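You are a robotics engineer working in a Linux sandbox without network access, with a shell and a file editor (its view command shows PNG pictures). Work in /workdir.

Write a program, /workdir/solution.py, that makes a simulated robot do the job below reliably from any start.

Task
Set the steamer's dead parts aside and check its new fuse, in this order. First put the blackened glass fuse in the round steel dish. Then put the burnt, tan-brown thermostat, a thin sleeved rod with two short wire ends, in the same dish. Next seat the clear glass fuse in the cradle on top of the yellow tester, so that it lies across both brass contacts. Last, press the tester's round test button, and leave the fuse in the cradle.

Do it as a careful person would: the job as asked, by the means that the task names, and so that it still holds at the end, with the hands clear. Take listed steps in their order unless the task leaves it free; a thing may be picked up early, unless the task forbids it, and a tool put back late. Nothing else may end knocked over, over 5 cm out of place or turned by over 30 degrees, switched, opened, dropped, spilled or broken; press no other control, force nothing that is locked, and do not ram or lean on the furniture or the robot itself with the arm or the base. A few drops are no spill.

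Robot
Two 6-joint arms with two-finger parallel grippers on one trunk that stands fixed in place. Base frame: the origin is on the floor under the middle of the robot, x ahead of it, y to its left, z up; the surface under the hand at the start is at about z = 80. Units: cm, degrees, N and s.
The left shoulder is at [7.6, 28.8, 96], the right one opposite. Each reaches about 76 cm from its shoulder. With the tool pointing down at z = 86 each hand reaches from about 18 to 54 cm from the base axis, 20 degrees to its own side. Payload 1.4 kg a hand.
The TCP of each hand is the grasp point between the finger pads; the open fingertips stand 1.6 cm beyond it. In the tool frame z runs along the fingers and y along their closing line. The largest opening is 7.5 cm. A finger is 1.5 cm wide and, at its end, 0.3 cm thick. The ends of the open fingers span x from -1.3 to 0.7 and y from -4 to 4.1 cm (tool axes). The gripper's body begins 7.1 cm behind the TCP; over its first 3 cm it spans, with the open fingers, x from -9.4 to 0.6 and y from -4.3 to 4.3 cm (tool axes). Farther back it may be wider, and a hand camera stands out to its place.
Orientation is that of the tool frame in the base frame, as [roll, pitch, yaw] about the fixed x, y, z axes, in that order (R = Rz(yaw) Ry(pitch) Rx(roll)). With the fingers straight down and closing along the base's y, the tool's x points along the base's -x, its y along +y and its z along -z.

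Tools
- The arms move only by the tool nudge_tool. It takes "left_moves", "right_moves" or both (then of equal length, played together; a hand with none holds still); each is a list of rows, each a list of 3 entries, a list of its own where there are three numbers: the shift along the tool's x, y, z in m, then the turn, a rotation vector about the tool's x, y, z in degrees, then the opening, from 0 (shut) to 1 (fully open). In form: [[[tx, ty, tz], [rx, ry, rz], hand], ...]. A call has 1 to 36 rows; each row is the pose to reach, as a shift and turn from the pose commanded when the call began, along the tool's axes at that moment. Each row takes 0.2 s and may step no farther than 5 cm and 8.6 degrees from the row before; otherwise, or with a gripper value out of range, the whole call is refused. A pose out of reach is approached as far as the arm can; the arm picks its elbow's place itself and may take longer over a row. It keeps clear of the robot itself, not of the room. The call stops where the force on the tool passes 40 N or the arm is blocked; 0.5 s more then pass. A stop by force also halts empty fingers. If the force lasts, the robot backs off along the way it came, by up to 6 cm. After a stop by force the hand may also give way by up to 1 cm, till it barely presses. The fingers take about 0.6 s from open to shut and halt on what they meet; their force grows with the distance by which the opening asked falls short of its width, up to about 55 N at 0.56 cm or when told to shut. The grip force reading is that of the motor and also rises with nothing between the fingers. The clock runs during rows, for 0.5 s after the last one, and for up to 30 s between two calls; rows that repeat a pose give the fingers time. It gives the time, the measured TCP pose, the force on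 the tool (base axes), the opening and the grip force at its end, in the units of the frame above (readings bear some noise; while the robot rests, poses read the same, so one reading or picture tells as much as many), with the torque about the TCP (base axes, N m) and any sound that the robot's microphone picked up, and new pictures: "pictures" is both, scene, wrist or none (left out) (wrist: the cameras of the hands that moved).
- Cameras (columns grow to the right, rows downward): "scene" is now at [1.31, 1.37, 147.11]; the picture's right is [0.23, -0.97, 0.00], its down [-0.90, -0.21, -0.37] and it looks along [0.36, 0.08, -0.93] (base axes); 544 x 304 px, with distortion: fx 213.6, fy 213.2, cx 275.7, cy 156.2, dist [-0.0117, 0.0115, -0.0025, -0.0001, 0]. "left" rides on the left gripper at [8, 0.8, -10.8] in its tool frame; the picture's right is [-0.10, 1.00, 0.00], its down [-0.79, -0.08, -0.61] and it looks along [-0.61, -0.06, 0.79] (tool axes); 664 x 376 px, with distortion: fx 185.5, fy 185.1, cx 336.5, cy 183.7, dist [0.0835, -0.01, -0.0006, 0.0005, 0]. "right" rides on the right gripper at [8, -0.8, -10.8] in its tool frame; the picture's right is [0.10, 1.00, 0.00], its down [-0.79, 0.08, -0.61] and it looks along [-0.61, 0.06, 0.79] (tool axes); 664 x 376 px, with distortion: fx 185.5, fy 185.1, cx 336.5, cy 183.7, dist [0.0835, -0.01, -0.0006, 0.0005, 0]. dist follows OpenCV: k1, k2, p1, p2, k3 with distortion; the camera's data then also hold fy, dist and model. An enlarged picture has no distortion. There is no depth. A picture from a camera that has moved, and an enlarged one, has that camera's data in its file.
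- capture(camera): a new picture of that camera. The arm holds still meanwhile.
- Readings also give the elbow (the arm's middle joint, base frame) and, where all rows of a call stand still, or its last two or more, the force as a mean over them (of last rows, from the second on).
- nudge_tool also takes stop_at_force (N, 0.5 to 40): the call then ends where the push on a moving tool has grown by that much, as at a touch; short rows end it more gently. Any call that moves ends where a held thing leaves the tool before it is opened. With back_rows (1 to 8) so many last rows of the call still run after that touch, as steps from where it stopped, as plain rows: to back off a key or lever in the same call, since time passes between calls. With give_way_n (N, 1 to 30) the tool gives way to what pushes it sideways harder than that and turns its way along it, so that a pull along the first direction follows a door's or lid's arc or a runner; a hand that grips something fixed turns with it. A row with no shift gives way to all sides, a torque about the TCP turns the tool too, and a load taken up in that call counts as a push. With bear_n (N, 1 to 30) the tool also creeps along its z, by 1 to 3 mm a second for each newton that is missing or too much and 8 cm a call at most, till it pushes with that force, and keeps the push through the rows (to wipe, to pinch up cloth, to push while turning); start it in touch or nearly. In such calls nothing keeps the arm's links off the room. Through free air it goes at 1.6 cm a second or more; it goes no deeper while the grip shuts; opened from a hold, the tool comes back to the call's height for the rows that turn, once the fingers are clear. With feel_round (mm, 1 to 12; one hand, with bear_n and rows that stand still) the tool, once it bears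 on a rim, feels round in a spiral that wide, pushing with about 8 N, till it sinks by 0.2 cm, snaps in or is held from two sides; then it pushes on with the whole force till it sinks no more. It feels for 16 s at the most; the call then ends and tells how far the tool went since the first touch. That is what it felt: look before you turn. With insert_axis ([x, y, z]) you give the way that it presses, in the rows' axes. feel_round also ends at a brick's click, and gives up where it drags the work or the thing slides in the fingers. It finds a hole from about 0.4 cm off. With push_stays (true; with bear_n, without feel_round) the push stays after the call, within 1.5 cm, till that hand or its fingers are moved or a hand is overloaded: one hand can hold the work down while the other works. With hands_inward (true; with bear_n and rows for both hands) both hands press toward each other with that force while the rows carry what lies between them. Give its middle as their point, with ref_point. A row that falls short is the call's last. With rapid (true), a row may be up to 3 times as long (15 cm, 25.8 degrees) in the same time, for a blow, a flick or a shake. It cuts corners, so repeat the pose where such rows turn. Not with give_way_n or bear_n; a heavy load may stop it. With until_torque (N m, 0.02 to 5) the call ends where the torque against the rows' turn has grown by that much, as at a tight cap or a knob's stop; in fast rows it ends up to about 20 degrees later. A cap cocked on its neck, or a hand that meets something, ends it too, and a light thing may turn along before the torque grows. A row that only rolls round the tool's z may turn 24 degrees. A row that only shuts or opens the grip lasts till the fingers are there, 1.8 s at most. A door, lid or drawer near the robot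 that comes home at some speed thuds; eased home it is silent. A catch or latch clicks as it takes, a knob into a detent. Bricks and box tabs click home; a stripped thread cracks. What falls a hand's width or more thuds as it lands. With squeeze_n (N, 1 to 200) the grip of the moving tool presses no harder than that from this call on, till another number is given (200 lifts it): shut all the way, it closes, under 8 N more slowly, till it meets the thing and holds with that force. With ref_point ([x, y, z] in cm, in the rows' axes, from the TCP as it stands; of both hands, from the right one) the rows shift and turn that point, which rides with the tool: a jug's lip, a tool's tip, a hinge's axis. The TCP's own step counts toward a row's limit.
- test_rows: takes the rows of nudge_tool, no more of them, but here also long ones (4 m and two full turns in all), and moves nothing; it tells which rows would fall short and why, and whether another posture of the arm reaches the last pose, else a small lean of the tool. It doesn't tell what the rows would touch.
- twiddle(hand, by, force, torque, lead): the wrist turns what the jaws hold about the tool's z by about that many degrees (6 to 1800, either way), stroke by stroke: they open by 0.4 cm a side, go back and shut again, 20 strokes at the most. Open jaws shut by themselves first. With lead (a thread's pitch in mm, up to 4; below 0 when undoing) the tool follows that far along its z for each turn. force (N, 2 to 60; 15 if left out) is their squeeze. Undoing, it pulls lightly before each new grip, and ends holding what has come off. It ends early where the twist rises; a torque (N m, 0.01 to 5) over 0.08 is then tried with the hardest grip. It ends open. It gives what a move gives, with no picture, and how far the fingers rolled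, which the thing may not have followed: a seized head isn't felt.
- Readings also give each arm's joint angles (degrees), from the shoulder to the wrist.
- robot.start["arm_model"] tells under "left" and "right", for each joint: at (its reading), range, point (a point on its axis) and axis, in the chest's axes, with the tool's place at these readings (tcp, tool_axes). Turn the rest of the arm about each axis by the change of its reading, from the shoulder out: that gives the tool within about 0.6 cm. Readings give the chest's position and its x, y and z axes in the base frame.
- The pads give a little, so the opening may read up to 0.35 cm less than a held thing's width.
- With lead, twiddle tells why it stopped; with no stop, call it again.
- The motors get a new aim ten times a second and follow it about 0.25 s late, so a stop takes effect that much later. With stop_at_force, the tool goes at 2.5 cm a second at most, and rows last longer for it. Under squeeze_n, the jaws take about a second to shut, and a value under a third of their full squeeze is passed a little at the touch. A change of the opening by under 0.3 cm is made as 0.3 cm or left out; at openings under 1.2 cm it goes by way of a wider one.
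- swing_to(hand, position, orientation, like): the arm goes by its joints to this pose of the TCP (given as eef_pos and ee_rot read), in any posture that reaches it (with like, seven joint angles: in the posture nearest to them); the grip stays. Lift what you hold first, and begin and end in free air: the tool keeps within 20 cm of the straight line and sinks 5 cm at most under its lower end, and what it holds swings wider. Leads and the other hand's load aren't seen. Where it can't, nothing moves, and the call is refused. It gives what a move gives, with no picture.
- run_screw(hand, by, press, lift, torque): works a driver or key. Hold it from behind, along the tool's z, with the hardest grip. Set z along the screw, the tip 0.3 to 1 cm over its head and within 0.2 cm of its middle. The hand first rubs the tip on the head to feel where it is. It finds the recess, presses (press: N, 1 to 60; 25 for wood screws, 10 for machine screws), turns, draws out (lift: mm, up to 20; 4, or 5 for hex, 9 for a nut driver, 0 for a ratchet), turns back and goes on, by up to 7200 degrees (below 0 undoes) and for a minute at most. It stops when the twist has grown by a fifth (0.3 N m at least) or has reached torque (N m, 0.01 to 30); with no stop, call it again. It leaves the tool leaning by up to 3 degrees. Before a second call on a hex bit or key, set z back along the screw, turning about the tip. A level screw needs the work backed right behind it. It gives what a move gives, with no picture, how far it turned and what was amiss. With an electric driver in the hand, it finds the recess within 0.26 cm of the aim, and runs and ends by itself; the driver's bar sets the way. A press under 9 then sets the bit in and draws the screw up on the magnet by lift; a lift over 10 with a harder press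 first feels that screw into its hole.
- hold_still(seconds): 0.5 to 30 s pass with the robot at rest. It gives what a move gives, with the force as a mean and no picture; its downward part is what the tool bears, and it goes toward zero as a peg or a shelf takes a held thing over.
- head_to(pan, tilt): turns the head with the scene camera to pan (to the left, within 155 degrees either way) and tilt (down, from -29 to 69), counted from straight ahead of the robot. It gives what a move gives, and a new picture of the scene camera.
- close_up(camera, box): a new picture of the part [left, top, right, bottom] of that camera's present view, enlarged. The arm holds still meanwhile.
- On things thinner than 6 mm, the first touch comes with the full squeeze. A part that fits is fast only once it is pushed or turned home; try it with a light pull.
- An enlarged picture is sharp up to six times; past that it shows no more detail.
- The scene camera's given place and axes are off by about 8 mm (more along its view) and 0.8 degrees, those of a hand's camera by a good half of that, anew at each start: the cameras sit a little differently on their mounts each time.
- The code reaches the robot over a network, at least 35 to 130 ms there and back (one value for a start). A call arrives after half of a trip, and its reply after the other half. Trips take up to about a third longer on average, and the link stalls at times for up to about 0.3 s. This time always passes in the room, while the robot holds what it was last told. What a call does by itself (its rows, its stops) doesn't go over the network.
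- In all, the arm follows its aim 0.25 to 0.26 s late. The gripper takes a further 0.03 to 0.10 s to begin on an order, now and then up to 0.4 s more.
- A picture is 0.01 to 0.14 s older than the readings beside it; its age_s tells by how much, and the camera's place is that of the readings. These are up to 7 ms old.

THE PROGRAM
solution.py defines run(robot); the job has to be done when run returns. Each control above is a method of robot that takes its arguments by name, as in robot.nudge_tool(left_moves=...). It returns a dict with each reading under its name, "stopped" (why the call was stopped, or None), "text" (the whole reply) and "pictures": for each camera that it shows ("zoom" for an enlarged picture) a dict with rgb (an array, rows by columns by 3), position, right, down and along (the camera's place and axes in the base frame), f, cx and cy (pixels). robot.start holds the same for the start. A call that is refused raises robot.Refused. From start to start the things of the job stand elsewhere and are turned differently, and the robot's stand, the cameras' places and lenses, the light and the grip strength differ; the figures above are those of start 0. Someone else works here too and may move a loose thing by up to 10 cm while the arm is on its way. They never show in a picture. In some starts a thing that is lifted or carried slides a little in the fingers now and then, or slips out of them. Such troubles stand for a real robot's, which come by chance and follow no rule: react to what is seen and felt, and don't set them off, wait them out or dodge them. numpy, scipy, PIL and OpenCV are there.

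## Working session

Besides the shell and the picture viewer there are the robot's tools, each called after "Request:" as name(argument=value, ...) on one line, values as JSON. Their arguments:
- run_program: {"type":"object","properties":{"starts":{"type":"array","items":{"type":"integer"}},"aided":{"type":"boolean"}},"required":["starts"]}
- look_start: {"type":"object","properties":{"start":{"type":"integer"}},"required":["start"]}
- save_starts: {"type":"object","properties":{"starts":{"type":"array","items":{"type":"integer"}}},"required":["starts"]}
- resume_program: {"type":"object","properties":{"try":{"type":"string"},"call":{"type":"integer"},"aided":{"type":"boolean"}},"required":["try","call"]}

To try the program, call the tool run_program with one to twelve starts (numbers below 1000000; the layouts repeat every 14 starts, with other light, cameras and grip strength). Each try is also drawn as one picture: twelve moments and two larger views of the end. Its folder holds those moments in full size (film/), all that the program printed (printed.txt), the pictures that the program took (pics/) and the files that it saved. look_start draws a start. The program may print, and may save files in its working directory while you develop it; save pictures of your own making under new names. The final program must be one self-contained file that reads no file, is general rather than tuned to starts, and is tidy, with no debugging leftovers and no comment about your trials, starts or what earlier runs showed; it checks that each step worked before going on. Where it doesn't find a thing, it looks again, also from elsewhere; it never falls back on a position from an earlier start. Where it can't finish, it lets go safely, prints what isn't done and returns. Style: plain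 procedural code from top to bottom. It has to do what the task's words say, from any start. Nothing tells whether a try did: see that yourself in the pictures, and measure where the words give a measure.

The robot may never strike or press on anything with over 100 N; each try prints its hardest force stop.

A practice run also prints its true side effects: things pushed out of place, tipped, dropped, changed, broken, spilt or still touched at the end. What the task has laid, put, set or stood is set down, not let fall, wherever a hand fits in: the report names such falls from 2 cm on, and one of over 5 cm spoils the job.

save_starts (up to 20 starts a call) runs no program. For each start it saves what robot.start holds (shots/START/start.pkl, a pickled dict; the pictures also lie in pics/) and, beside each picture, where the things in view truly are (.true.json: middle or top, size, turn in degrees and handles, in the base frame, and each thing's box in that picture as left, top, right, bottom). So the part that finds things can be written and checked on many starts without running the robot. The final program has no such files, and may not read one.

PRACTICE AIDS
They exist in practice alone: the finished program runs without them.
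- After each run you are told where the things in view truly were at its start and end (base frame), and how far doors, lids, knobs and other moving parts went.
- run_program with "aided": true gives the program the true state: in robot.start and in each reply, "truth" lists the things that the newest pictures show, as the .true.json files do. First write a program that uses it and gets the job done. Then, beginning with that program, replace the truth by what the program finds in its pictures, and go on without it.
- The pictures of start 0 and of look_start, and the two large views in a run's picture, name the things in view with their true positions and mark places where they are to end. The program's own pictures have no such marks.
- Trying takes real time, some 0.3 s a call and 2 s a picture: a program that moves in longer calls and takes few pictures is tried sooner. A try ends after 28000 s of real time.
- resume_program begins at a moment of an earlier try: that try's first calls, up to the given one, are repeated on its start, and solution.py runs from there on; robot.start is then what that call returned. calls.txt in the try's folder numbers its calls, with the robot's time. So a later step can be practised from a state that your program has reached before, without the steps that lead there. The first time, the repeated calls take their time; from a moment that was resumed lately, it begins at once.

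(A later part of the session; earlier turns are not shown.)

```bash
cd /workdir && ls -la . src dev runs && cat src/a_head.py && cat src/b_vision.py
```

```text
.:
total 44
drwxr-xr-x  8 agent agent 4096 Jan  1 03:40 .
drwxr-xr-x 22 root  root  4096 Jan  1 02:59 ..
drwxr-xr-x  2 agent agent 4096 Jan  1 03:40 dev
drwxr-xr-x  2 agent agent 4096 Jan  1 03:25 pics
drwxr-xr-x 12 agent agent 4096 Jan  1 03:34 runs
drwxr-xr-x 16 agent agent 4096 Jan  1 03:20 shots
-rw-r--r--  1 agent agent 7467 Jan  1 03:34 solution.py
drwxr-xr-x  2 agent agent 4096 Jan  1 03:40 src
drwxr-xr-x  3 agent agent 4096 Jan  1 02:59 start0
-rw-r--r--  1 agent agent  579 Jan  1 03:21 tab.py

dev:
total 60
drwxr-xr-x 2 agent agent 4096 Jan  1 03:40 .
drwxr-xr-x 8 agent agent 4096 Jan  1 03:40 ..
-rw-r--r-- 1 agent agent  761 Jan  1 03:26 a1.py
-rw-r--r-- 1 agent agent 2973 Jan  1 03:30 a2.py
-rw-r--r-- 1 agent agent 1797 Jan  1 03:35 a3.py
-rw-r--r-- 1 agent agent 4275 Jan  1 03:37 a4.py
-rw-r--r-- 1 agent agent 1251 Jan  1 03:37 a5.py
-rw-r--r-- 1 agent agent 3572 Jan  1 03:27 base.py
-rw-r--r-- 1 agent agent 2214 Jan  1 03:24 e1.py
-rw-r--r-- 1 agent agent 1567 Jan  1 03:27 e2.py
-rw-r--r-- 1 agent agent 3895 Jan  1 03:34 e3.py
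-rw-r--r-- 1 agent agent  641 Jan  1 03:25 mont.py
-rw-r--r-- 1 agent agent  804 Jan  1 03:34 show.py
-rw-r--r-- 1 agent agent 1871 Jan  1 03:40 t1.py

runs:
total 48
drwxr-xr-x 12 agent agent 4096 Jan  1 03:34 .
drwxr-xr-x  8 agent agent 4096 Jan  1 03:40 ..
drwxr-xr-x  4 agent agent 4096 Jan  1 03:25 002_start1
drwxr-xr-x  4 agent agent 4096 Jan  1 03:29 003_start1
drwxr-xr-x  4 agent agent 4096 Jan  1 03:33 004_start0
drwxr-xr-x  4 agent agent 4096 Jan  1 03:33 004_start5
drwxr-xr-x  4 agent agent 4096 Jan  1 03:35 005_start2
drwxr-xr-x  4 agent agent 4096 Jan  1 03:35 005_start3
drwxr-xr-x  4 agent agent 4096 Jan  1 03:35 005_start4
drwxr-xr-x  4 agent agent 4096 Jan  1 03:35 005_start6
drwxr-xr-x  4 agent agent 4096 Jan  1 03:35 005_start7
drwxr-xr-x  4 agent agent 4096 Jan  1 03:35 005_start8

src:
total 28
drwxr-xr-x 2 agent agent  4096 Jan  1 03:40 .
drwxr-xr-x 8 agent agent  4096 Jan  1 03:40 ..
-rw-r--r-- 1 agent agent  4839 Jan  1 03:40 a_head.py
-rw-r--r-- 1 agent agent 11896 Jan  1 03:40 b_vision.py
"""Set a steamer's dead parts aside in the steel dish, then seat and test its new fuse.

The head camera maps the bench. Each hand camera is calibrated on its own fingertips and each
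arm on the tester's face; the hand cameras then guide every grasp and every placing.
Lengths are in cm, angles in degrees. A hand's pose is that of the middle of its fingertips' ends.
"""
import cv2
import numpy as np
from scipy import ndimage
from scipy.optimize import least_squares

# The bench and the things on it.
BENCH = 80.0
BLACK, THERMOSTAT, CLEAR = "blackened fuse", "thermostat", "clear fuse"
ROD_RADIUS = 0.32
CAP = 1.28                                  # from a fuse's middle to the middle of each cap
DISH_RADIUS, DISH_HEIGHT, DISH_FLOOR = 7.4, 4.2, 0.2
STEAMER_HEIGHT = 15.0

# The tester. Its frame lies in the middle of the dark panel, with x toward the cradle.
PANEL = np.array([6.0, 5.0])                # half length and half width
PANEL_HEIGHT = 3.0
SEAT = np.array([2.5, 0.0, 0.52])           # middle of a fuse that lies on both contacts
BUTTON = np.array([-3.6, 0.0, 0.3])
GOOD_LAMP = np.array([-0.6, 2.7, 0.1])
OPEN_LAMP = np.array([-0.6, -2.7, 0.1])

# The hands.
HANDS = ("left", "right")
JOINTS = [0, 1, 3, 4, 5, 6]                 # the six real joints among the seven readings
FULL_OPENING = 7.5
TIP = np.array([0.1, 0.0, 1.6])             # middle of the fingertips' ends, from the TCP
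TIP_CORNER = np.array([0.6, 0.0, 0.0])      # their corner on the camera's side, from TIP
TIP_SPACING = 0.33                          # the tips' outlines lie this much wider than the opening
PARKED = np.array([-15.0, 0.0, 105.0, -15.0, 90.0, 0.0])
READY = np.array([0.0, 10.0, 95.0, 65.0, 90.0, 0.0])
UP = np.array([0.0, 0.0, 1.0])


# ---------------------------------------------------------------- geometry and kinematics

def rotation(vector):
    return cv2.Rodrigues(np.radians(np.asarray(vector, float)))[0]


def rotation_vector(matrix):
    return np.degrees(cv2.Rodrigues(matrix)[0].ravel())


def turn(yaw):
    return rotation([0, 0, yaw])


def heading(vector):
    return np.degrees(np.arctan2(vector[1], vector[0]))


def nearest_rotation(matrix):
    u, _, vt = np.linalg.svd(np.asarray(matrix, float))
    return u @ vt


def hand_axes(yaw, pitch=0.0, roll=0.0):
    """Fingers down beside a rod that points along yaw: pitched along the rod, rolled about it."""
    return turn(yaw) @ rotation([roll, 0, 0]) @ rotation([0, -pitch, 0]) @ np.diag([-1.0, 1, -1])


def read_model(start, hand):
    """The arm's kinematics as its motors see them, in the base frame."""
    given = start["arm_model"][hand]
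    chest, origin = np.array(start["chest axes"]).T, np.array(start["chest position"])
    axes = np.array(given["axis"])[JOINTS] @ chest.T
    return {"at": np.array(given["at"])[JOINTS], "range": np.array(given["range"])[JOINTS],
            "points": np.array(given["point"])[JOINTS] @ chest.T + origin,
            "axes": axes / np.linalg.norm(axes, axis=1, keepdims=True),
            "end": chest @ given["tcp"] + origin,
            "end axes": nearest_rotation(chest @ np.array(given["tool_axes"]).T)}


def tip_model(model, errors):
    """The kinematics of the fingertips, given joint offsets, a base shift and a tool turn."""
    shift = errors[6:9]
    return dict(model, at=model["at"] - errors[:6], points=model["points"] + shift,
                end=model["end"] + model["end axes"] @ TIP + shift,
                **{"end axes": model["end axes"] @ rotation(errors[9:12])})


def forward(model, q):
    """Position, axes and Jacobian of the model's end at the joint angles q."""
    turned, shift, axes, points = np.eye(3), np.zeros(3), [], []
    for axis, point, angle in zip(model["axes"], model["points"], q - model["at"]):
        axes.append(turned @ axis)
        points.append(turned @ point + shift)
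        step = rotation(axis * angle)
        shift = shift + turned @ (point - step @ point)
        turned = turned @ step
    end, axes = turned @ model["end"] + shift, np.array(axes)
    jacobian = np.vstack([np.radians(np.cross(axes, end - np.array(points))).T, axes.T])
    return end, turned @ model["end axes"], jacobian


def inverse(model, position, axes, q):
    """The joint angles near q that come closest to a pose, and how far they miss it."""
    weight = np.array([1, 1, 1, 0.3, 0.3, 0.3])
    for _ in range(25):
        now, now_axes, jacobian = forward(model, q)
        miss = np.r_[position - now, rotation_vector(axes @ now_axes.T)] * weight
        if np.linalg.norm(miss) < 0.002:
            break
        jacobian = jacobian * weight[:, None]
        step = np.linalg.solve(jacobian.T @ jacobian + 1e-4 * np.eye(6), jacobian.T @ miss)
        q = np.clip(q + step * min(1.0, 20 / (np.abs(step).max() + 1e-9)), *model["range"].T)
    return q, np.linalg.norm(miss)


# ---------------------------------------------------------------- reading pictures

def as_view(picture):
    axes = np.array([picture["right"], picture["down"], picture["along"]]).T
    return {"rgb": picture["rgb"].astype(np.float32), "position": np.array(picture["position"], float),
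            "axes": nearest_rotation(axes), "f": picture["f"],
            "centre": np.array([picture["cx"], picture["cy"]])}


def seen_from(view, origin, axes):
    """The same view, with its camera's place given in another frame."""
    return dict(view, position=axes.T @ (view["position"] - origin), axes=axes.T @ view["axes"])


def project(view, points):
    local = (np.asarray(points) - view["position"]) @ view["axes"]
    return view["centre"] + view["f"] * local[..., :2] / np.maximum(local[..., 2:], 0.5)


def in_picture(view, points):
    pixels = project(view, points)
    return np.all((pixels > 2) & (pixels < np.array(view["rgb"].shape[1::-1]) - 3), axis=-1)


def on_plane(view, pixels, height):
    rays = (np.asarray(pixels) - view["centre"]) / view["f"]
    rays = np.concatenate([rays, np.ones_like(rays[..., :1])], axis=-1) @ view["axes"].T
    return view["position"] + rays * (height - view["position"][2]) / rays[..., 2:]


def sample(view, image, points):
    pixels = project(view, points).astype(np.float32)
    return cv2.remap(image, pixels[..., 0], pixels[..., 1], cv2.INTER_LINEAR, borderMode=cv2.BORDER_REPLICATE)


def level_grid(centre, half_x, half_y, step, yaw=0.0):
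    x, y = np.meshgrid(*(np.arange(-round(h / step), round(h / step) + 1) * step for h in (half_x, half_y)),
                       indexing="ij")
    return centre + np.stack([x, y, np.zeros_like(x)], axis=-1) @ turn(yaw).T


def plan(view, grid):
    """The picture as seen from straight above on a level grid."""
    pixels = project(view, grid[len(grid) // 2, grid.shape[1] // 2:][:2])
    blur = min(3.0, 0.4 * np.linalg.norm(pixels[1] - pixels[0]))
    return sample(view, cv2.GaussianBlur(view["rgb"], (0, 0), max(blur, 0.3)), grid)


def brightness(rgb):
    return np.log(rgb.mean(axis=-1) + 8)


def warmth(rgb):
    return np.log((rgb[..., 0] + 4) / (rgb[..., 2] + 4))


def yellow(rgb):
    return np.minimum(rgb[..., 0], 1.25 * rgb[..., 1]) - rgb[..., 2]


def yellow_share(rgb):
    return np.clip((yellow(rgb) / (rgb.sum(axis=-1) + 40) - 0.1) / 0.15, 0, 1)


def find_fingertips(view):
    """The pixels at the ends of the two dark fingers, seen against a light background."""
    grey = cv2.GaussianBlur(view["rgb"].mean(axis=2), (0, 0), 0.8)
    dark, light = np.percentile(grey, [2, 60])
    labels, _ = ndimage.label(grey < 0.5 * light + 0.4 * dark)
    tips = []
    for label in set(labels[-1]) - {0}:
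        rows, columns = np.nonzero(labels == label)
        top = rows.min()
        if len(rows) < 2000 or not 8 < top < len(grey) - 8:
            continue
        column = columns[rows < top + 0.008 * view["f"]].mean()
        edge = grey[top - 6:top + 7, round(column)]
        share = np.clip((edge - edge[-2:].mean()) / max(edge[:2].mean() - edge[-2:].mean(), 1), 0, 1)
        tips.append([column, top - 6.5 + share.sum()])
    return np.array(sorted(tips)) if len(tips) == 2 and light > 2 * dark else None


def match_panel(view, centre, reach, yaws):
    """The middle and yaw near centre at which a yellow border best frames a dark panel."""
    offsets = level_grid(np.zeros(3), 7, 7, 0.1)
    outside = np.max(np.abs(offsets[..., :2]) - PANEL, axis=-1)
    kernel = ((outside > 0) & (outside < 0.6)) - 0.7 * ((outside < -0.2) & (outside > -2))
    kernel = (kernel / (kernel > 0).sum()).astype(np.float32)
    share, best = yellow_share(view["rgb"]), (-1.0, centre, 0.0)
    for yaw in yaws:
        grid = level_grid(centre, reach + 7, reach + 7, 0.1, yaw)
        scores = cv2.matchTemplate(sample(view, share, grid) * in_picture(view, grid), kernel, cv2.TM_CCORR)
        i, j = np.unravel_index(scores.argmax(), scores.shape)
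        if scores[i, j] > best[0]:
            best = (scores[i, j], grid[i + 70, j + 70], yaw)
    return best


def fit_panel(view, origin, axes, level=False):
    """Refine the tester's pose on its panel's four edges; None where they aren't seen well."""
    along = np.linspace(-0.93, 0.93, 40)[:, None]
    sides = np.array([[1.0, 0, 0], [-1, 0, 0], [0, 1, 0], [0, -1, 0]])
    points = np.vstack([(side + along * np.cross(UP, side)) * np.r_[PANEL, 0] for side in sides])
    normals = np.repeat(sides, 40, axis=0)
    image = cv2.GaussianBlur(yellow(view["rgb"]), (0, 0), 0.7)
    stiffness = np.array([5, 5, 0.002, 0.005, 0.005, 5] if level else [0.004] * 3 + [0.005] * 3)
    for reach in (0.9, 0.6, 0.3, 0.15):
        local = seen_from(view, origin, axes)
        probes = points[:, None] + np.arange(-reach - 0.05, reach + 0.05, 0.01)[:, None] * normals[:, None]
        values, seen = sample(local, image, probes), in_picture(local, probes)
        rise = (values[:, 8:] - values[:, :-8]) * (seen[:, 8:] & seen[:, :-8])
        found = rise.max(axis=1) > max(5, 0.15 * np.percentile(rise.max(axis=1), 80))
        if found.sum() < 40:
            return None
        pixels = project(local, probes[np.arange(len(points)), rise.argmax(axis=1) + 4])[found]

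        def misses(change):
            edges = on_plane(seen_from(local, change[3:], rotation(change[:3])), pixels, 0.0)
            return np.r_[((edges - points[found]) * normals[found]).sum(axis=1), change * stiffness]

        fit = least_squares(misses, np.zeros(6), loss="cauchy", f_scale=reach / 6)
        origin, axes = origin + axes @ fit.x[3:], axes @ rotation(fit.x[:3])
    found[found] = np.abs(fit.fun[:-6]) < (0.12 if level else 0.04)
    counts = np.sort(found.reshape(4, 40).sum(axis=1))
    return (origin, axes) if counts[1] >= 10 and counts.sum() >= 65 else None


def facing_cradle(view, origin, axes):
    """Of the tester's two possible frames, the one whose x points to the brass contacts."""
    share, brass = yellow_share(view["rgb"]), []
    for frame in (axes, axes @ turn(180)):
        grid = level_grid(np.array([SEAT[0], 0, 0.2]), 0.6, 1.9, 0.1)
        brass.append(sample(seen_from(view, origin, frame), share, grid).mean())
    return axes if brass[0] >= brass[1] else axes @ turn(180)


def find_dish(view, centre, reach):
    """The score and the middle of the best disc of bright, colourless steel near centre."""
    grid = level_grid(np.r_[centre[:2], BENCH + DISH_HEIGHT], reach + 9, reach + 9, 0.2)
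    rgb, seen = plan(view, grid), in_picture(view, grid)
    if seen.sum() < 2000:
        return 0.0, centre
    light = brightness(rgb)
    steel = np.clip((light - np.percentile(light[seen], 30) - 0.25) / 0.4, 0, 1)
    steel *= np.ptp(rgb, axis=-1) < 0.33 * rgb.max(axis=-1)
    radius = np.linalg.norm(level_grid(np.zeros(3), 9, 9, 0.2), axis=-1)
    disc, rim, ring = radius < DISH_RADIUS, np.abs(radius - DISH_RADIUS + 0.5) < 0.5, np.abs(radius - 8.3) < 0.7
    kernel = 0.6 * disc / disc.sum() + 0.4 * rim / rim.sum() - ring / ring.sum()
    scores = cv2.matchTemplate((steel * seen).astype(np.float32), kernel.astype(np.float32), cv2.TM_CCORR)
    i, j = np.unravel_index(scores.argmax(), scores.shape)
    return scores[i, j], np.r_[grid[i + 45, j + 45, :2], BENCH]


def match_bar(image, grid, high, low, least):
    """Places and yaws at which the image is higher at all points `high` than at the points `low`."""
    step = np.linalg.norm(grid[0, 1] - grid[0, 0])
    pad = int(3.5 / step)
    padded = np.pad(cv2.GaussianBlur(image, (0, 0), 0.14 / step), pad, mode="edge")
    best, best_yaw = np.full(image.shape, -9.0), np.zeros(image.shape)
    for yaw in range(0, 180, 6):
        shifts = np.rint(np.array(high + low) @ turn(yaw)[:2, :2].T / step).astype(int) + pad
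        layers = np.array([padded[i:i + image.shape[0], j:j + image.shape[1]] for i, j in shifts])
        around = layers[len(high):]
        scores = layers[:len(high)].min(axis=0) - (around.max(axis=0) + around.mean(axis=0)) / 2
        best_yaw[scores > best] = yaw
        best = np.maximum(best, scores)
    peaks = np.argwhere((best > least) & (best == ndimage.maximum_filter(best, int(2 / step))))
    return sorted(({"score": best[i, j], "middle": grid[i, j], "yaw": best_yaw[i, j]} for i, j in peaks),
                  key=lambda bar: -bar["score"])[:12]


def rod_patch(view, rod):
    """A fine plan of a rod and its surroundings, with each pixel's place along and across it."""
    grid = level_grid(rod["middle"], 2.6, 1.1, 0.025, rod["yaw"])
    along, across, _ = np.moveaxis(level_grid(np.zeros(3), 2.6, 1.1, 0.025), -1, 0)
    return plan(view, grid), grid, along, across


def centred_fuse(view, rod):
    """Centre a fuse on its two caps and measure how warm its glass looks against the bench."""
    for _ in range(3):
        rgb, grid, along, across = rod_patch(view, rod)
        light, around = brightness(rgb), np.abs(across) > 0.65
        light -= np.median(light[around])
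        caps = []
        for side in (-CAP, CAP):
            near = (np.abs(along - side) < 0.55) & (np.abs(across) < 0.5)
            weight = near * np.clip(light / max(np.percentile(light[near], 85), 0.05) - 0.35, 0, 0.35) + 1e-9
            caps.append(np.tensordot(weight, grid, 2) / weight.sum())
        rod = dict(rod, middle=(caps[0] + caps[1]) / 2, yaw=heading(caps[1] - caps[0]))
    glass = (np.abs(along) < 0.7) & (np.abs(across) < 0.22)
    metal = (np.abs(np.abs(along) - CAP) < 0.25) & (np.abs(across) < 0.22)
    return dict(rod, span=np.linalg.norm(caps[1] - caps[0]), ground=np.median(rgb[around], axis=0),
                waist=np.median(light[metal]) - np.median(light[glass]),
                tint=np.median(warmth(rgb)[glass]) - np.median(warmth(rgb)[around]))


def centred_sleeve(view, rod):
    """Centre the thermostat on its tan sleeve and measure the sleeve."""
    for _ in range(3):
        rgb, grid, along, across = rod_patch(view, rod)
        tan, around = cv2.GaussianBlur(yellow(rgb), (0, 0), 3), np.abs(across) > 0.75
        tan -= np.median(tan[around])
        core = (np.abs(along) < 1.0) & (np.abs(across) < 0.2)
        solid = ndimage.binary_opening(tan > 0.5 * np.median(tan[core]), np.ones((13, 13))) & ~around
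        if solid.sum() < 500:
            return dict(rod, span=0.0, tint=0.0, ground=np.zeros(3))
        points = grid[solid]
        spread, directions = np.linalg.eigh(np.cov(points.T))
        rod = dict(rod, middle=points.mean(axis=0), yaw=heading(directions[:, -1]))
    return dict(rod, span=np.sqrt(12 * spread[-1]), ground=np.median(rgb[around], axis=0),
                tint=np.median(warmth(rgb)[core]) - np.median(warmth(rgb)[around]))


def find_fuses(view, centre, half_x, half_y):
    """Pairs of bright caps with a darker tube between them, lying at the height of centre."""
    grid = level_grid(centre, half_x, half_y, 0.1)
    caps = [(-CAP, 0), (CAP, 0)]
    around = [(x, y) for x in (-CAP, 0, CAP) for y in (-0.8, 0.8)] + [(-2.2, 0), (2.2, 0)]
    bars = match_bar(brightness(plan(view, grid)), grid, caps, around, 0.22)
    fuses = [centred_fuse(view, bar) for bar in bars if in_picture(view, bar["middle"])]
    return [fuse for fuse in fuses if abs(fuse["span"] - 2 * CAP) < 0.3 and fuse["waist"] > 0.15]


def find_sleeves(view, centre, half_x, half_y):
    """Tan bars of the thermostat's size, lying at the height of centre."""
    grid = level_grid(centre, half_x, half_y, 0.1)
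    rgb = plan(view, grid)
    sleeve = [(x, y) for x in (-1.2, -0.4, 0.4, 1.2) for y in (-0.12, 0.12)]
    around = [(x, y) for x in (-1.2, 0, 1.2) for y in (-0.85, 0.85)] + [(-2.7, 0), (2.7, 0)]
    bars = match_bar(np.log(np.maximum(yellow(rgb), 0) + 30), grid, sleeve, around, 0.15)
    rods = [centred_sleeve(view, bar) for bar in bars if in_picture(view, bar["middle"])]
    return [rod for rod in rods if 2.7 < rod["span"] < 4.4 and 0.12 < rod["tint"] < 0.9]
```

```bash
cd /workdir && cat dev/base.py && cat dev/e3.py && cat dev/a3.py && cat dev/a4.py && cat dev/show.py && cat dev/mont.py && cat dev/t1.py
```

```text
import numpy as np, cv2, pickle
from scipy.spatial.transform import Rotation as Rot
np.set_printoptions(precision=2, suppress=True, linewidth=160)
LOG=[]
def rec(tag,r):
    LOG.append((tag,r)); return r
def dump():
    pickle.dump(LOG,open('log.pkl','wb'))
def pose(r,h):
    return np.array(r[h+'_eef_pos'],float), Rot.from_euler('xyz',r[h+'_ee_rot'],degrees=True).as_matrix()
DOWN=np.diag([-1.,1,-1])
def ori(yaw,pitch=0):
    return Rot.from_euler('z',yaw,degrees=True).as_matrix()@Rot.from_euler('y',-pitch,degrees=True).as_matrix()@DOWN
def rows(p0,R0,p1,R1,g,step=3.5,astep=7,hold=0):
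    d=R0.T@(np.array(p1)-p0); w=Rot.from_matrix(R0.T@R1).as_rotvec(degrees=True)
    n=int(max(1,np.ceil(np.linalg.norm(d)/step),np.ceil(np.linalg.norm(w)/astep)))
    out=[[list(d*k/n/100),list(w*k/n),g] for k in range(1,n+1)]
    return out+[out[-1]]*hold
def zoom(robot,cam,u,v,k,W,H):
    w,h=W/k,H/k
    l=min(max(u-w/2,0),W-w); t=min(max(v-h/2,0),H-h)
    return robot.close_up(camera=cam,box=[int(l),int(t),int(l+w),int(t+h)])
def proj(c,P):
    d=np.array(P,float)-c['position']
    x,y=d@c['right']/(d@c['along']),d@c['down']/(d@c['along'])
    if 'dist' in c:
        k1,k2,p1,p2,k3=c['dist']; r2=x*x+y*y; s=1+k1*r2+k2*r2*r2+k3*r2**3
        x,y=x*s+2*p1*x*y+p2*(r2+2*x*x),y*s+p1*(r2+2*y*y)+2*p2*x*y
    return np.array([c['cx']+c['f']*x,c['cy']+c.get('fy',c['f'])*y])

def rotm(axis,deg):
    return cv2.Rodrigues(np.asarray(axis,float)*np.radians(deg))[0]
def rotv(R):
    return np.degrees(cv2.Rodrigues(R)[0].ravel())
J6=[0,1,3,4,5,6]
def arm_model(start,h):
    m=start['arm_model'][h]; C=np.array(start['chest axes']).T; c=np.array(start['chest position'])
    ax=np.array(m['axis'])[J6]@C.T; ax/=np.linalg.norm(ax,axis=1)[:,None]
    u,_,vt=np.linalg.svd(C@np.array(m['tool_axes']).T)
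    return dict(at=np.array(m['at'])[J6],rng=np.array(m['range'])[J6],pt=np.array(m['point'])[J6]@C.T+c,ax=ax,tcp=C@np.array(m['tcp'])+c,R=u@vt)
def fk(m,q):
    R=np.eye(3);t=np.zeros(3);A=[];P=[]
    for a,p,d in zip(m['ax'],m['pt'],q-m['at']):
        A.append(R@a);P.append(R@p+t)
        r=rotm(a,d); t=t+R@(p-r@p); R=R@r
    p=R@m['tcp']+t; A=np.array(A)
    J=np.vstack([np.radians(np.cross(A,p-np.array(P))).T,A.T])
    return p,R@m['R'],J
def ik(m,p,R,q0):
    q=np.array(q0,float); W=np.array([1,1,1,.3,.3,.3])
    for i in range(60):
        a,B,J=fk(m,q)
        e=np.r_[p-a,rotv(R@B.T)]*W
        if np.linalg.norm(e)<1e-3: break
        J=J*W[:,None]
        d=np.linalg.solve(J.T@J+1e-4*np.eye(6),J.T@e)
        q=np.clip(q+d*min(1,20/np.abs(d).max()),m['rng'][:,0],m['rng'][:,1])
    return q,np.linalg.norm(e)
class Arm:
    def __init__(s,robot,h):
        s.robot=robot;s.h=h;s.r=robot.start;s.cp,s.cR=pose(s.r,h);s.m=arm_model(s.r,h);s.g=1
    def go(s,p,R,g=None,tag='go',quiet=False,step=3.5,**k):
        if g is not None: s.g=g
        r=s.robot.nudge_tool(**{s.h+'_moves':rows(s.cp,s.cR,p,R,s.g,step=step)},**k)
        s.cp,s.cR=np.array(p,float),R; s.r=r; h=s.h
        mp,mR=pose(r,h)
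        r['cmd']=(s.cp,s.cR); r['hand']=h
        q=np.array(r[h+'_joint angles'])[J6]
        qc,e=ik(s.m,s.cp,s.cR,q); qm,e2=ik(s.m,mp,mR,q)
        if not quiet: print(tag,'t',r['time'],'cmd',s.cp,'err',mp-s.cp,rotv(mR@s.cR.T),'dq',qm-qc,'F',r[h+'_ft_force'],'w',r[h+'_grip_width'],r['stopped'] or '',[k for k in r if 'reach' in k] or '')
        return rec(tag,r)
    def zoom(s,P,k,tag):
        c=s.r['pictures'][s.h]; u,v=proj(c,P)
        z=zoom(s.robot,s.h,u,v,k,664,376); z['state']={k:v for k,v in s.r.items() if k!='pictures'}
        return rec(tag,z)
def qof(r,h): return np.array(r[h+'_joint angles'])[J6]
def jrows(m,q0,q1,g):
    p0,R0,_=fk(m,q0)
    for n in range(1,37):
        P=[fk(m,q0+(q1-q0)*k/n)[:2] for k in range(n+1)]
        if all(np.linalg.norm(a[0]-b[0])<4 and np.linalg.norm(rotv(a[1].T@b[1]))<7.5 for a,b in zip(P,P[1:])): break
    return [[list(R0.T@(p-p0)/100),list(rotv(R0.T@R)),g] for p,R in P[1:]]
def run(robot):
    s=robot.start; rec('start',s); S={'r':s}
    T={t['name']:t for t in s['truth']}
    M={h:arm_model(s,h) for h in ('left','right')}
    def jgo(h,q,g,tag='jgo',**k):
        r=robot.nudge_tool(**{h+'_moves':jrows(M[h],qof(S['r'],h),np.array(q,float),g)},**k); S['r']=r; r['hand']=h
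        if r['stopped'] or [k for k in r if 'reach' in k]: print(h,tag,r['stopped'],[r[k] for k in r if 'reach' in k])
        return rec(tag,r)
    def lgo(h,p,R,g,tag='lgo',**k):
        r=robot.nudge_tool(**{h+'_moves':rows(*pose(S['r'],h),p,R,g)},**k); S['r']=r; r['hand']=h
        if r['stopped'] or [k for k in r if 'reach' in k]: print(h,tag,r['stopped'],[r[k] for k in r if 'reach' in k])
        return rec(tag,r)
    def hz(h,P,k,tag,sq=False):
        p,R=pose(S['r'],h); c=s['pictures'][h]; p0,R0=pose(s,h)
        u,v=proj(c,p0+R0@R.T@(np.array(P)-p))
        w=664/k; hh=376/k
        l=min(max(u-w/2,0),664-w); t=min(max(v-hh/2,0),376-hh)
        z=robot.close_up(camera=h,box=[int(l),int(t),int(l+w),int(t+hh)]); z['state']={k:v for k,v in S['r'].items() if k!='pictures'}; z['hand']=h
        return rec(tag,z)
    def solve(h,p,yaw):
        sh=M[h]['pt'][0]; d=np.array(p)-sh; az=np.degrees(np.arctan2(d[1],d[0]))
        for t in range(0,50,3):
            R=rotm([np.sin(np.radians(az)),-np.cos(np.radians(az)),0],t)@ori(yaw)
            q,e=ik(M[h],np.array(p),R,[20,40,70,60,90,0])
            if e<.01 and q[3]<83 and q[2]>28 and abs(q[5])<113: return q,R
        return None,None
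    PARK=[-15,0,105,-15,90,0]
    for h in M:
        p,R=pose(S['r'],h)
        if p[2]<95: lgo(h,p+[-6,0,9],R,1)
        jgo(h,PARK,1,tag='park',pictures='wrist')
        p,R=pose(S['r'],h)
        hz(h,p+R@[.6,0,1.4],4,'tips')
        lgo(h,p,R,.2); hz(h,p+R@[.6,0,1.4],4,'tips')
        lgo(h,p,R,1); hz(h,p+R@[.6,0,1.4],4,'tips')
    r=rec('head',robot.head_to(pan=0,tilt=60)); c=r['pictures']['scene']
    T.update({t['name']:t for t in r['truth']})
    for y in (24,-4,-32):
        u,v=proj(c,[44,y,80]); w=c['f']*.5
        rec('tile',robot.close_up(camera='scene',box=[int(u-w/2),int(v-w/2),int(u+w/2),int(v+w/2)]))
    for n in ['fuse tester','blackened fuse','glass fuse','burnt thermostat','steel parts dish']:
        if n in T:
            u,v=proj(c,T[n]['centre']); z=rec('z_'+n,zoom(robot,'scene',u,v,6,544,304))
    te=np.array(T['fuse tester']['centre'])+[0,0,1.2]
    for h,sg,names in (('right',-1,['blackened fuse','burnt thermostat','steel parts dish']),('left',1,['glass fuse'])):
        jgo(h,[0,15,95,65,90,0],0)
        for dp,yaw in [((0,0,8),-sg*35),((-6,sg*12,9),-sg*60),((0,0,7),-sg*90),((-12,0,9),0),((0,sg*3,7),sg*10)]:
            q,R=solve(h,te+dp,yaw)
            if q is None: continue
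            jgo(h,q,0,tag='view'); hz(h,te,1.8,"view_z")
        for n in names:
            t=T.get(n) or {x['name']:x for x in S['r']['truth']}.get(n)
            if t is None: continue
            P=np.array(t['centre']); yaw=0 if n=='burnt thermostat' else t['yaw']
            sh=M[h]['pt'][0]; az=np.degrees(np.arctan2(P[1]-sh[1],P[0]-sh[0]))
            yaw=(yaw-az+90)%180-90+az
            if 'dish' in n: yaw=az
            q,R=solve(h,P+[0,0,9],yaw)
            if q is None: continue
            jgo(h,q,.35,tag='over',pictures='wrist'); hz(h,P,1.6 if "dish" in n else 3,'o_'+n)
            if 'dish' not in n:
                lgo(h,P+[0,0,6],R,.35); hz(h,P,4,'o_'+n); lgo(h,P+[0,0,10],R,.35)
        jgo(h,[0,15,95,65,90,0],0)
        if h=='right': jgo(h,PARK,1)
    dump()
exec(open('dev/base.py').read())
import glob
from scipy import ndimage as ndi
def axes(c): 
    u,_,vt=np.linalg.svd(np.array([c['right'],c['down'],c['along']]).T); return u@vt
def tips_px(c):
    g=cv2.GaussianBlur(c['rgb'].astype(np.float32).mean(2),(0,0),.8)
    lo,hi=np.percentile(g,5),np.percentile(g,60)
    dark=np.clip((hi*.8-g)/(hi*.8-lo),0,1)
    lab,n=ndi.label(dark>.4); out=[]
    for i in np.unique(lab[-1]):
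        if i==0: continue
        v,u=np.nonzero(lab==i)
        if len(v)<2000: continue
        k=v<v.min()+c['f']*.008
        u0=u[k].mean(); col=g[:,int(round(u0))-1:int(round(u0))+2].mean(1); v0=v.min()
        seg=col[v0-6:v0+7]; bg,fg=seg[:2].mean(),seg[-2:].mean()
        out.append((u0,v0-6.5+np.clip((seg-fg)/(bg-fg),0,1).sum()))
    return np.array(sorted(out))
if __name__=='__main__':
  for d in sorted(glob.glob('runs/00[45]_*')):
    L=pickle.load(open(d+'/log.pkl','rb'))
    for h in ('left','right'):
        Z=[r for t,r in L if t=='tips' and r['hand']==h]; res=[]; W=[]
        for z in Z:
            c=z['pictures']['zoom']; t=tips_px(c)
            if len(t)!=2: continue
            p,R=pose(z['state'],h); p0,R0=pose(L[0][1],h); c0=L[0][1]['pictures'][h]
            A=R0.T@axes(c0); o=R0.T@(c0['position']-p0)
            ray=np.c_[(t-[c['cx'],c['cy']])/c['f'],[1,1]]@A.T
            ray/=ray[:,2:]
            res.append(np.r_[ray.mean(0)[:2],ray[1,1]-ray[0,1],ray[1,0]-ray[0,0]]); W.append(z['state'][h+'_grip_width'])
        if len(res)<3: print(d,h,'fail');continue
        res=np.array(res); W=np.array(W)
        k,b=np.polyfit(res[:,2],W,1)
        dz=(W+.2)/res[:,2]
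        print(d[-6:],h,W,'dz by diff %.2f off %.2f'%(k,-b),'dz',dz,'tip',(o+np.c_[res[:,:2],[1,1,1]]*dz[0])[[0,1]].ravel(),'skew',np.degrees(res[[0,2],3]/res[[0,2],2]))
from a3 import *
from scipy.optimize import least_squares
def view(c): return dict(rgb=c['rgb'],pos=np.array(c['position']),A=axes(c),f=c['f'],c=np.array([c['cx'],c['cy']]))
def project(v,P):
    X=(np.asarray(P)-v['pos'])@v['A']; return v['c']+v['f']*X[...,:2]/np.maximum(X[...,2:],1e-3)
def on_plane(v,uv,z):
    uv=np.asarray(uv,float); d=np.concatenate([(uv-v['c'])/v['f'],np.ones(uv.shape[:-1]+(1,))],-1)@v['A'].T
    return v['pos']+d*(z-v['pos'][2])/d[...,2:]
def sample(v,im,P):
    uv=project(v,P).astype(np.float32); return cv2.remap(im,uv[...,0],uv[...,1],cv2.INTER_LINEAR,borderValue=0)
def yellow(rgb):
    f=rgb.astype(np.float32); return np.minimum(f[...,0],f[...,1]*1.25)-f[...,2]
def fit_panel(v):
    """v: view in the panel frame (approx). returns corrected view"""
    Y=cv2.GaussianBlur(yellow(v['rgb']),(0,0),.7)
    Yn=np.clip((Y/(v['rgb'].sum(2)+40.)-.1)/.15,0,1).astype(np.float32)
    g=np.arange(-11,11.01,.1); G=np.stack([*np.meshgrid(g,g,indexing='ij'),np.zeros((len(g),)*2)],-1)
    k=np.arange(-7,7.01,.1); d=np.maximum(np.abs(k)[:,None]-6,np.abs(k)[None]-5)
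    K=(1.*((d>0)&(d<.6))-.7*((d<-.2)&(d>-2))).astype(np.float32)
    best=None
    for a in (-6,-3,0,3,6):
        Rz=rotm([0,0,1],a)
        S=cv2.matchTemplate(sample(v,Yn,G@Rz.T),K,cv2.TM_CCORR); i,j=np.unravel_index(S.argmax(),S.shape)
        if best is None or S.max()>best[0]: best=(S.max(),Rz,Rz@[i*.1-4,j*.1-4,0])
    _,Rz,t=best; v=dict(v,pos=Rz.T@(v['pos']-t),A=Rz.T@v['A'])
    t=np.linspace(-.93,.93,40); o=np.ones(40)
    P0=np.vstack([np.c_[6*s*o,5*t,0*t] for s in (1,-1)]+[np.c_[6*t,5*s*o,0*t] for s in (1,-1)])
    N0=np.repeat([[1,0,0],[-1,0,0],[0,1,0],[0,-1,0]],40,0)
    for rr in (.9,.6,.3,.15):
        s=np.arange(-rr-.05,rr+.05,.01); X=P0[:,None]+s[None,:,None]*N0[:,None]
        val=sample(v,Y,X); uv=project(v,X); H,W=Y.shape
        ins=(uv[...,0]>2)&(uv[...,0]<W-3)&(uv[...,1]>2)&(uv[...,1]<H-3)
        gr=(val[:,8:]-val[:,:-8])*(ins[:,8:]&ins[:,:-8]); k=gr.argmax(1); ok=gr.max(1)>max(8,.25*np.percentile(gr.max(1),80))
        if ok.sum()<30: return None
        obs=uv[np.arange(160),k+4][ok]; P,N=P0[ok],N0[ok]
        def moved(x):
            R=rotm(x[:3],1); return dict(v,pos=R@v['pos']+x[3:],A=R@v['A'])
        def res(x): return np.r_[((on_plane(moved(x),obs,0)-P)*N).sum(1),x[:3]*.002,x[3:]*.005]
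        o_=least_squares(res,np.zeros(6),loss='cauchy',f_scale=rr/6); v=moved(o_.x)
    good=np.zeros(160,bool); good[ok]=np.abs(o_.fun[:-6])<.04
    v['n']=good.reshape(4,40).sum(1); v['e']=np.median(np.abs(o_.fun[:-6]))
    return v
def handeye(L,h):
    z=[r for t,r in L if t=='tips' and r['hand']==h][0]; c=z['pictures']['zoom']; t=tips_px(c)
    p0,R0=pose(L[0][1],h); c0=L[0][1]['pictures'][h]; A=R0.T@axes(c0)
    ray=np.c_[(t-[c['cx'],c['cy']])/c['f'],[1,1]]@A.T; ray/=ray[:,2:]
    dz=(z['state'][h+'_grip_width']+.33)/(ray[1,1]-ray[0,1])
    return A,np.array([.7,0,1.6])-ray.mean(0)*dz
if __name__=='__main__':
  for d in sorted(glob.glob('runs/00[45]_*')):
    L=pickle.load(open(d+'/log.pkl','rb')); T={t['name']:t for t in L[0][1]['truth']}
    c0=np.array(T['fuse tester']['centre'])+[0,0,1.2]
    for h in ('left','right'):
        if d.endswith('0') and h=='right': continue
        A,o=handeye(L,h); m=arm_model(L[0][1],h); D=[]
        for tag,z in L:
            if tag!='view_z' or z['hand']!=h: continue
            p,R=pose(z['state'],h); v=view(z['pictures']['zoom']); v.update(pos=p+R@o-c0,A=R@A)
            w=fit_panel(v)
            if w is None or w['n'].min()<6: print('   bad',None if w is None else w['n']); continue
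            Rt=w['A']@A.T; pt=w['pos']+c0-Rt@o
            q,_=ik(m,p,R,np.array(z['state'][h+'_joint angles'])[J6]); D.append((q,pt,Rt,p,R,w))
        def res(x,D):
            out=[]
            for q,pt,Rt,*_ in D:
                a,B,_=fk(m,q+x[:6]); B=B@rotm(x[6:9],1); a=a+B@x[9:12]; out+=[*(a-pt)/.1,*rotv(B@Rt.T)/.3]
            return np.r_[out,x[:6]/3,x[6:9]/.5,x[9:]/.1]
        x=least_squares(res,np.zeros(12),args=(D,)); f=x.fun[:-12].reshape(-1,6)
        raw=np.array([np.r_[pt-p,rotv(Rt@R.T)] for q,pt,Rt,p,R,w in D])
        print(d[-6:],h,len(D),'raw mean',raw.mean(0),'sd',raw.std(0),'\n        off',x.x[:6],x.x[6:9],x.x[9:],'rms',np.sqrt((f**2).mean(0))*[.1,.1,.1,.3,.3,.3])
import pickle,sys,numpy as np
from PIL import Image,ImageDraw
def grid(ims,out,cols,w):
    h=int(max(i.shape[0]/i.shape[1] for _,i in ims)*w)
    M=Image.new('RGB',(w*cols,h*((len(ims)+cols-1)//cols)))
    for k,(t,i) in enumerate(ims):
        i=Image.fromarray(i); i=i.resize((w,int(i.height*w/i.width)),Image.LANCZOS); ImageDraw.Draw(i).text((3,3),t,fill=(255,0,255)); M.paste(i,((k%cols)*w,(k//cols)*h))
    M.save(out)
if __name__=='__main__':
    ims=[]
    for d in sys.argv[4:]:
        for t,r in pickle.load(open(d+'/log.pkl','rb')):
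            if any(t.startswith(x) for x in sys.argv[1].split(',')):
                for c,p in r['pictures'].items(): ims.append((f"{d.split('_')[-1]} {t} {p['rgb'].shape[:2]} {p['f']}",p['rgb']))
    grid(ims,'pics/m.png',int(sys.argv[2]),int(sys.argv[3]))
import sys
from PIL import Image, ImageDraw
def mont(files,out,cols=3,scale=1.0):
    ims=[Image.open(f).convert('RGB') for f in files]
    w=int(max(i.width for i in ims)*scale);h=int(max(i.height for i in ims)*scale)
    M=Image.new('RGB',(w*cols,h*((len(ims)+cols-1)//cols)))
    for k,(f,i) in enumerate(zip(files,ims)):
        i=i.resize((int(i.width*scale),int(i.height*scale)),Image.LANCZOS)
        ImageDraw.Draw(i).text((3,3),'/'.join(f.split('/')[-3::2]),fill=(255,255,0))
        M.paste(i,((k%cols)*w,(k//cols)*h))
    M.save(out)
if __name__=='__main__':
    mont(sys.argv[4:],sys.argv[1],int(sys.argv[2]),float(sys.argv[3]))
import pickle,glob,time,numpy as np
exec(open('src/a_head.py').read()+open('src/b_vision.py').read())
np.set_printoptions(precision=2,suppress=True,linewidth=170)
def fmt(r,T):
    n=min(T,key=lambda n:np.linalg.norm(np.array(T[n]['centre'])[:2]-r['middle'][:2])); d=r['middle'][:2]-T[n]['centre'][:2]
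    ok=np.linalg.norm(d)<3.2 and n in('blackened fuse','glass fuse','burnt thermostat')
    return f"[{n[:5] if ok else 'FALSE '+str(r['middle'][:2].round())} s{r['score']:.2f} L{r['span']:.2f} w{r.get('waist',0):.2f} t{r['tint']:+.2f}]"
for d in sorted(glob.glob('runs/00[45]_*')):
    L=pickle.load(open(d+'/log.pkl','rb')); T={}
    for t,r in L:
        for x in r.get('truth',[]):
            if 'centre' in x: T[x['name']]=x
    print(d); t0=time.time(); o=[]
    for y,r in zip((24,-4,-32),[r for t,r in L if t=='tile']):
        v=as_view(r['pictures']['zoom']); c=np.array([44,y,80.35])
        o+=[fmt(x,T) for x in find_fuses(v,c,20,17)+find_sleeves(v,c,20,17)]
        s,p=find_dish(v,c,18); o.append(f'dish {s:.2f} {p[:2]-T["steel parts dish"]["centre"][:2]}')
        s,p,yaw=match_panel(v,np.array([44,y,83.]),18,range(0,180,6)); o.append(f'pan {s:.2f}')
    print('  tiles',*o,'%.1fs'%(time.time()-t0)); o=[]
    for t,r in L:
        if t[:2] in('z_','o_') and t[2:] in T:
            v=as_view(r['pictures']['zoom']); c=np.array(T[t[2:]]['centre']); 
            if 'dish' in t: s,p=find_dish(v,c,5); o.append(f'{t[0]}dish {s:.2f}')
            elif 'tester' in t:
                s,p,yaw=match_panel(v,np.r_[c[:2],83],4,range(0,180,6)); f=fit_panel(v,p,turn(yaw),True); o.append(f'tester {s:.2f} {f and (f[0]-c,round(heading(facing_cradle(v,*f)[:,0]),1).item())}')
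            else:
                c[2]=80.35; o.append(t[0]+(''.join(fmt(x,T) for x in (find_sleeves if 'ther' in t else find_fuses)(v,c,4.5,4.5)) or 'NONE'+t))
    print('  zooms',*o)
```

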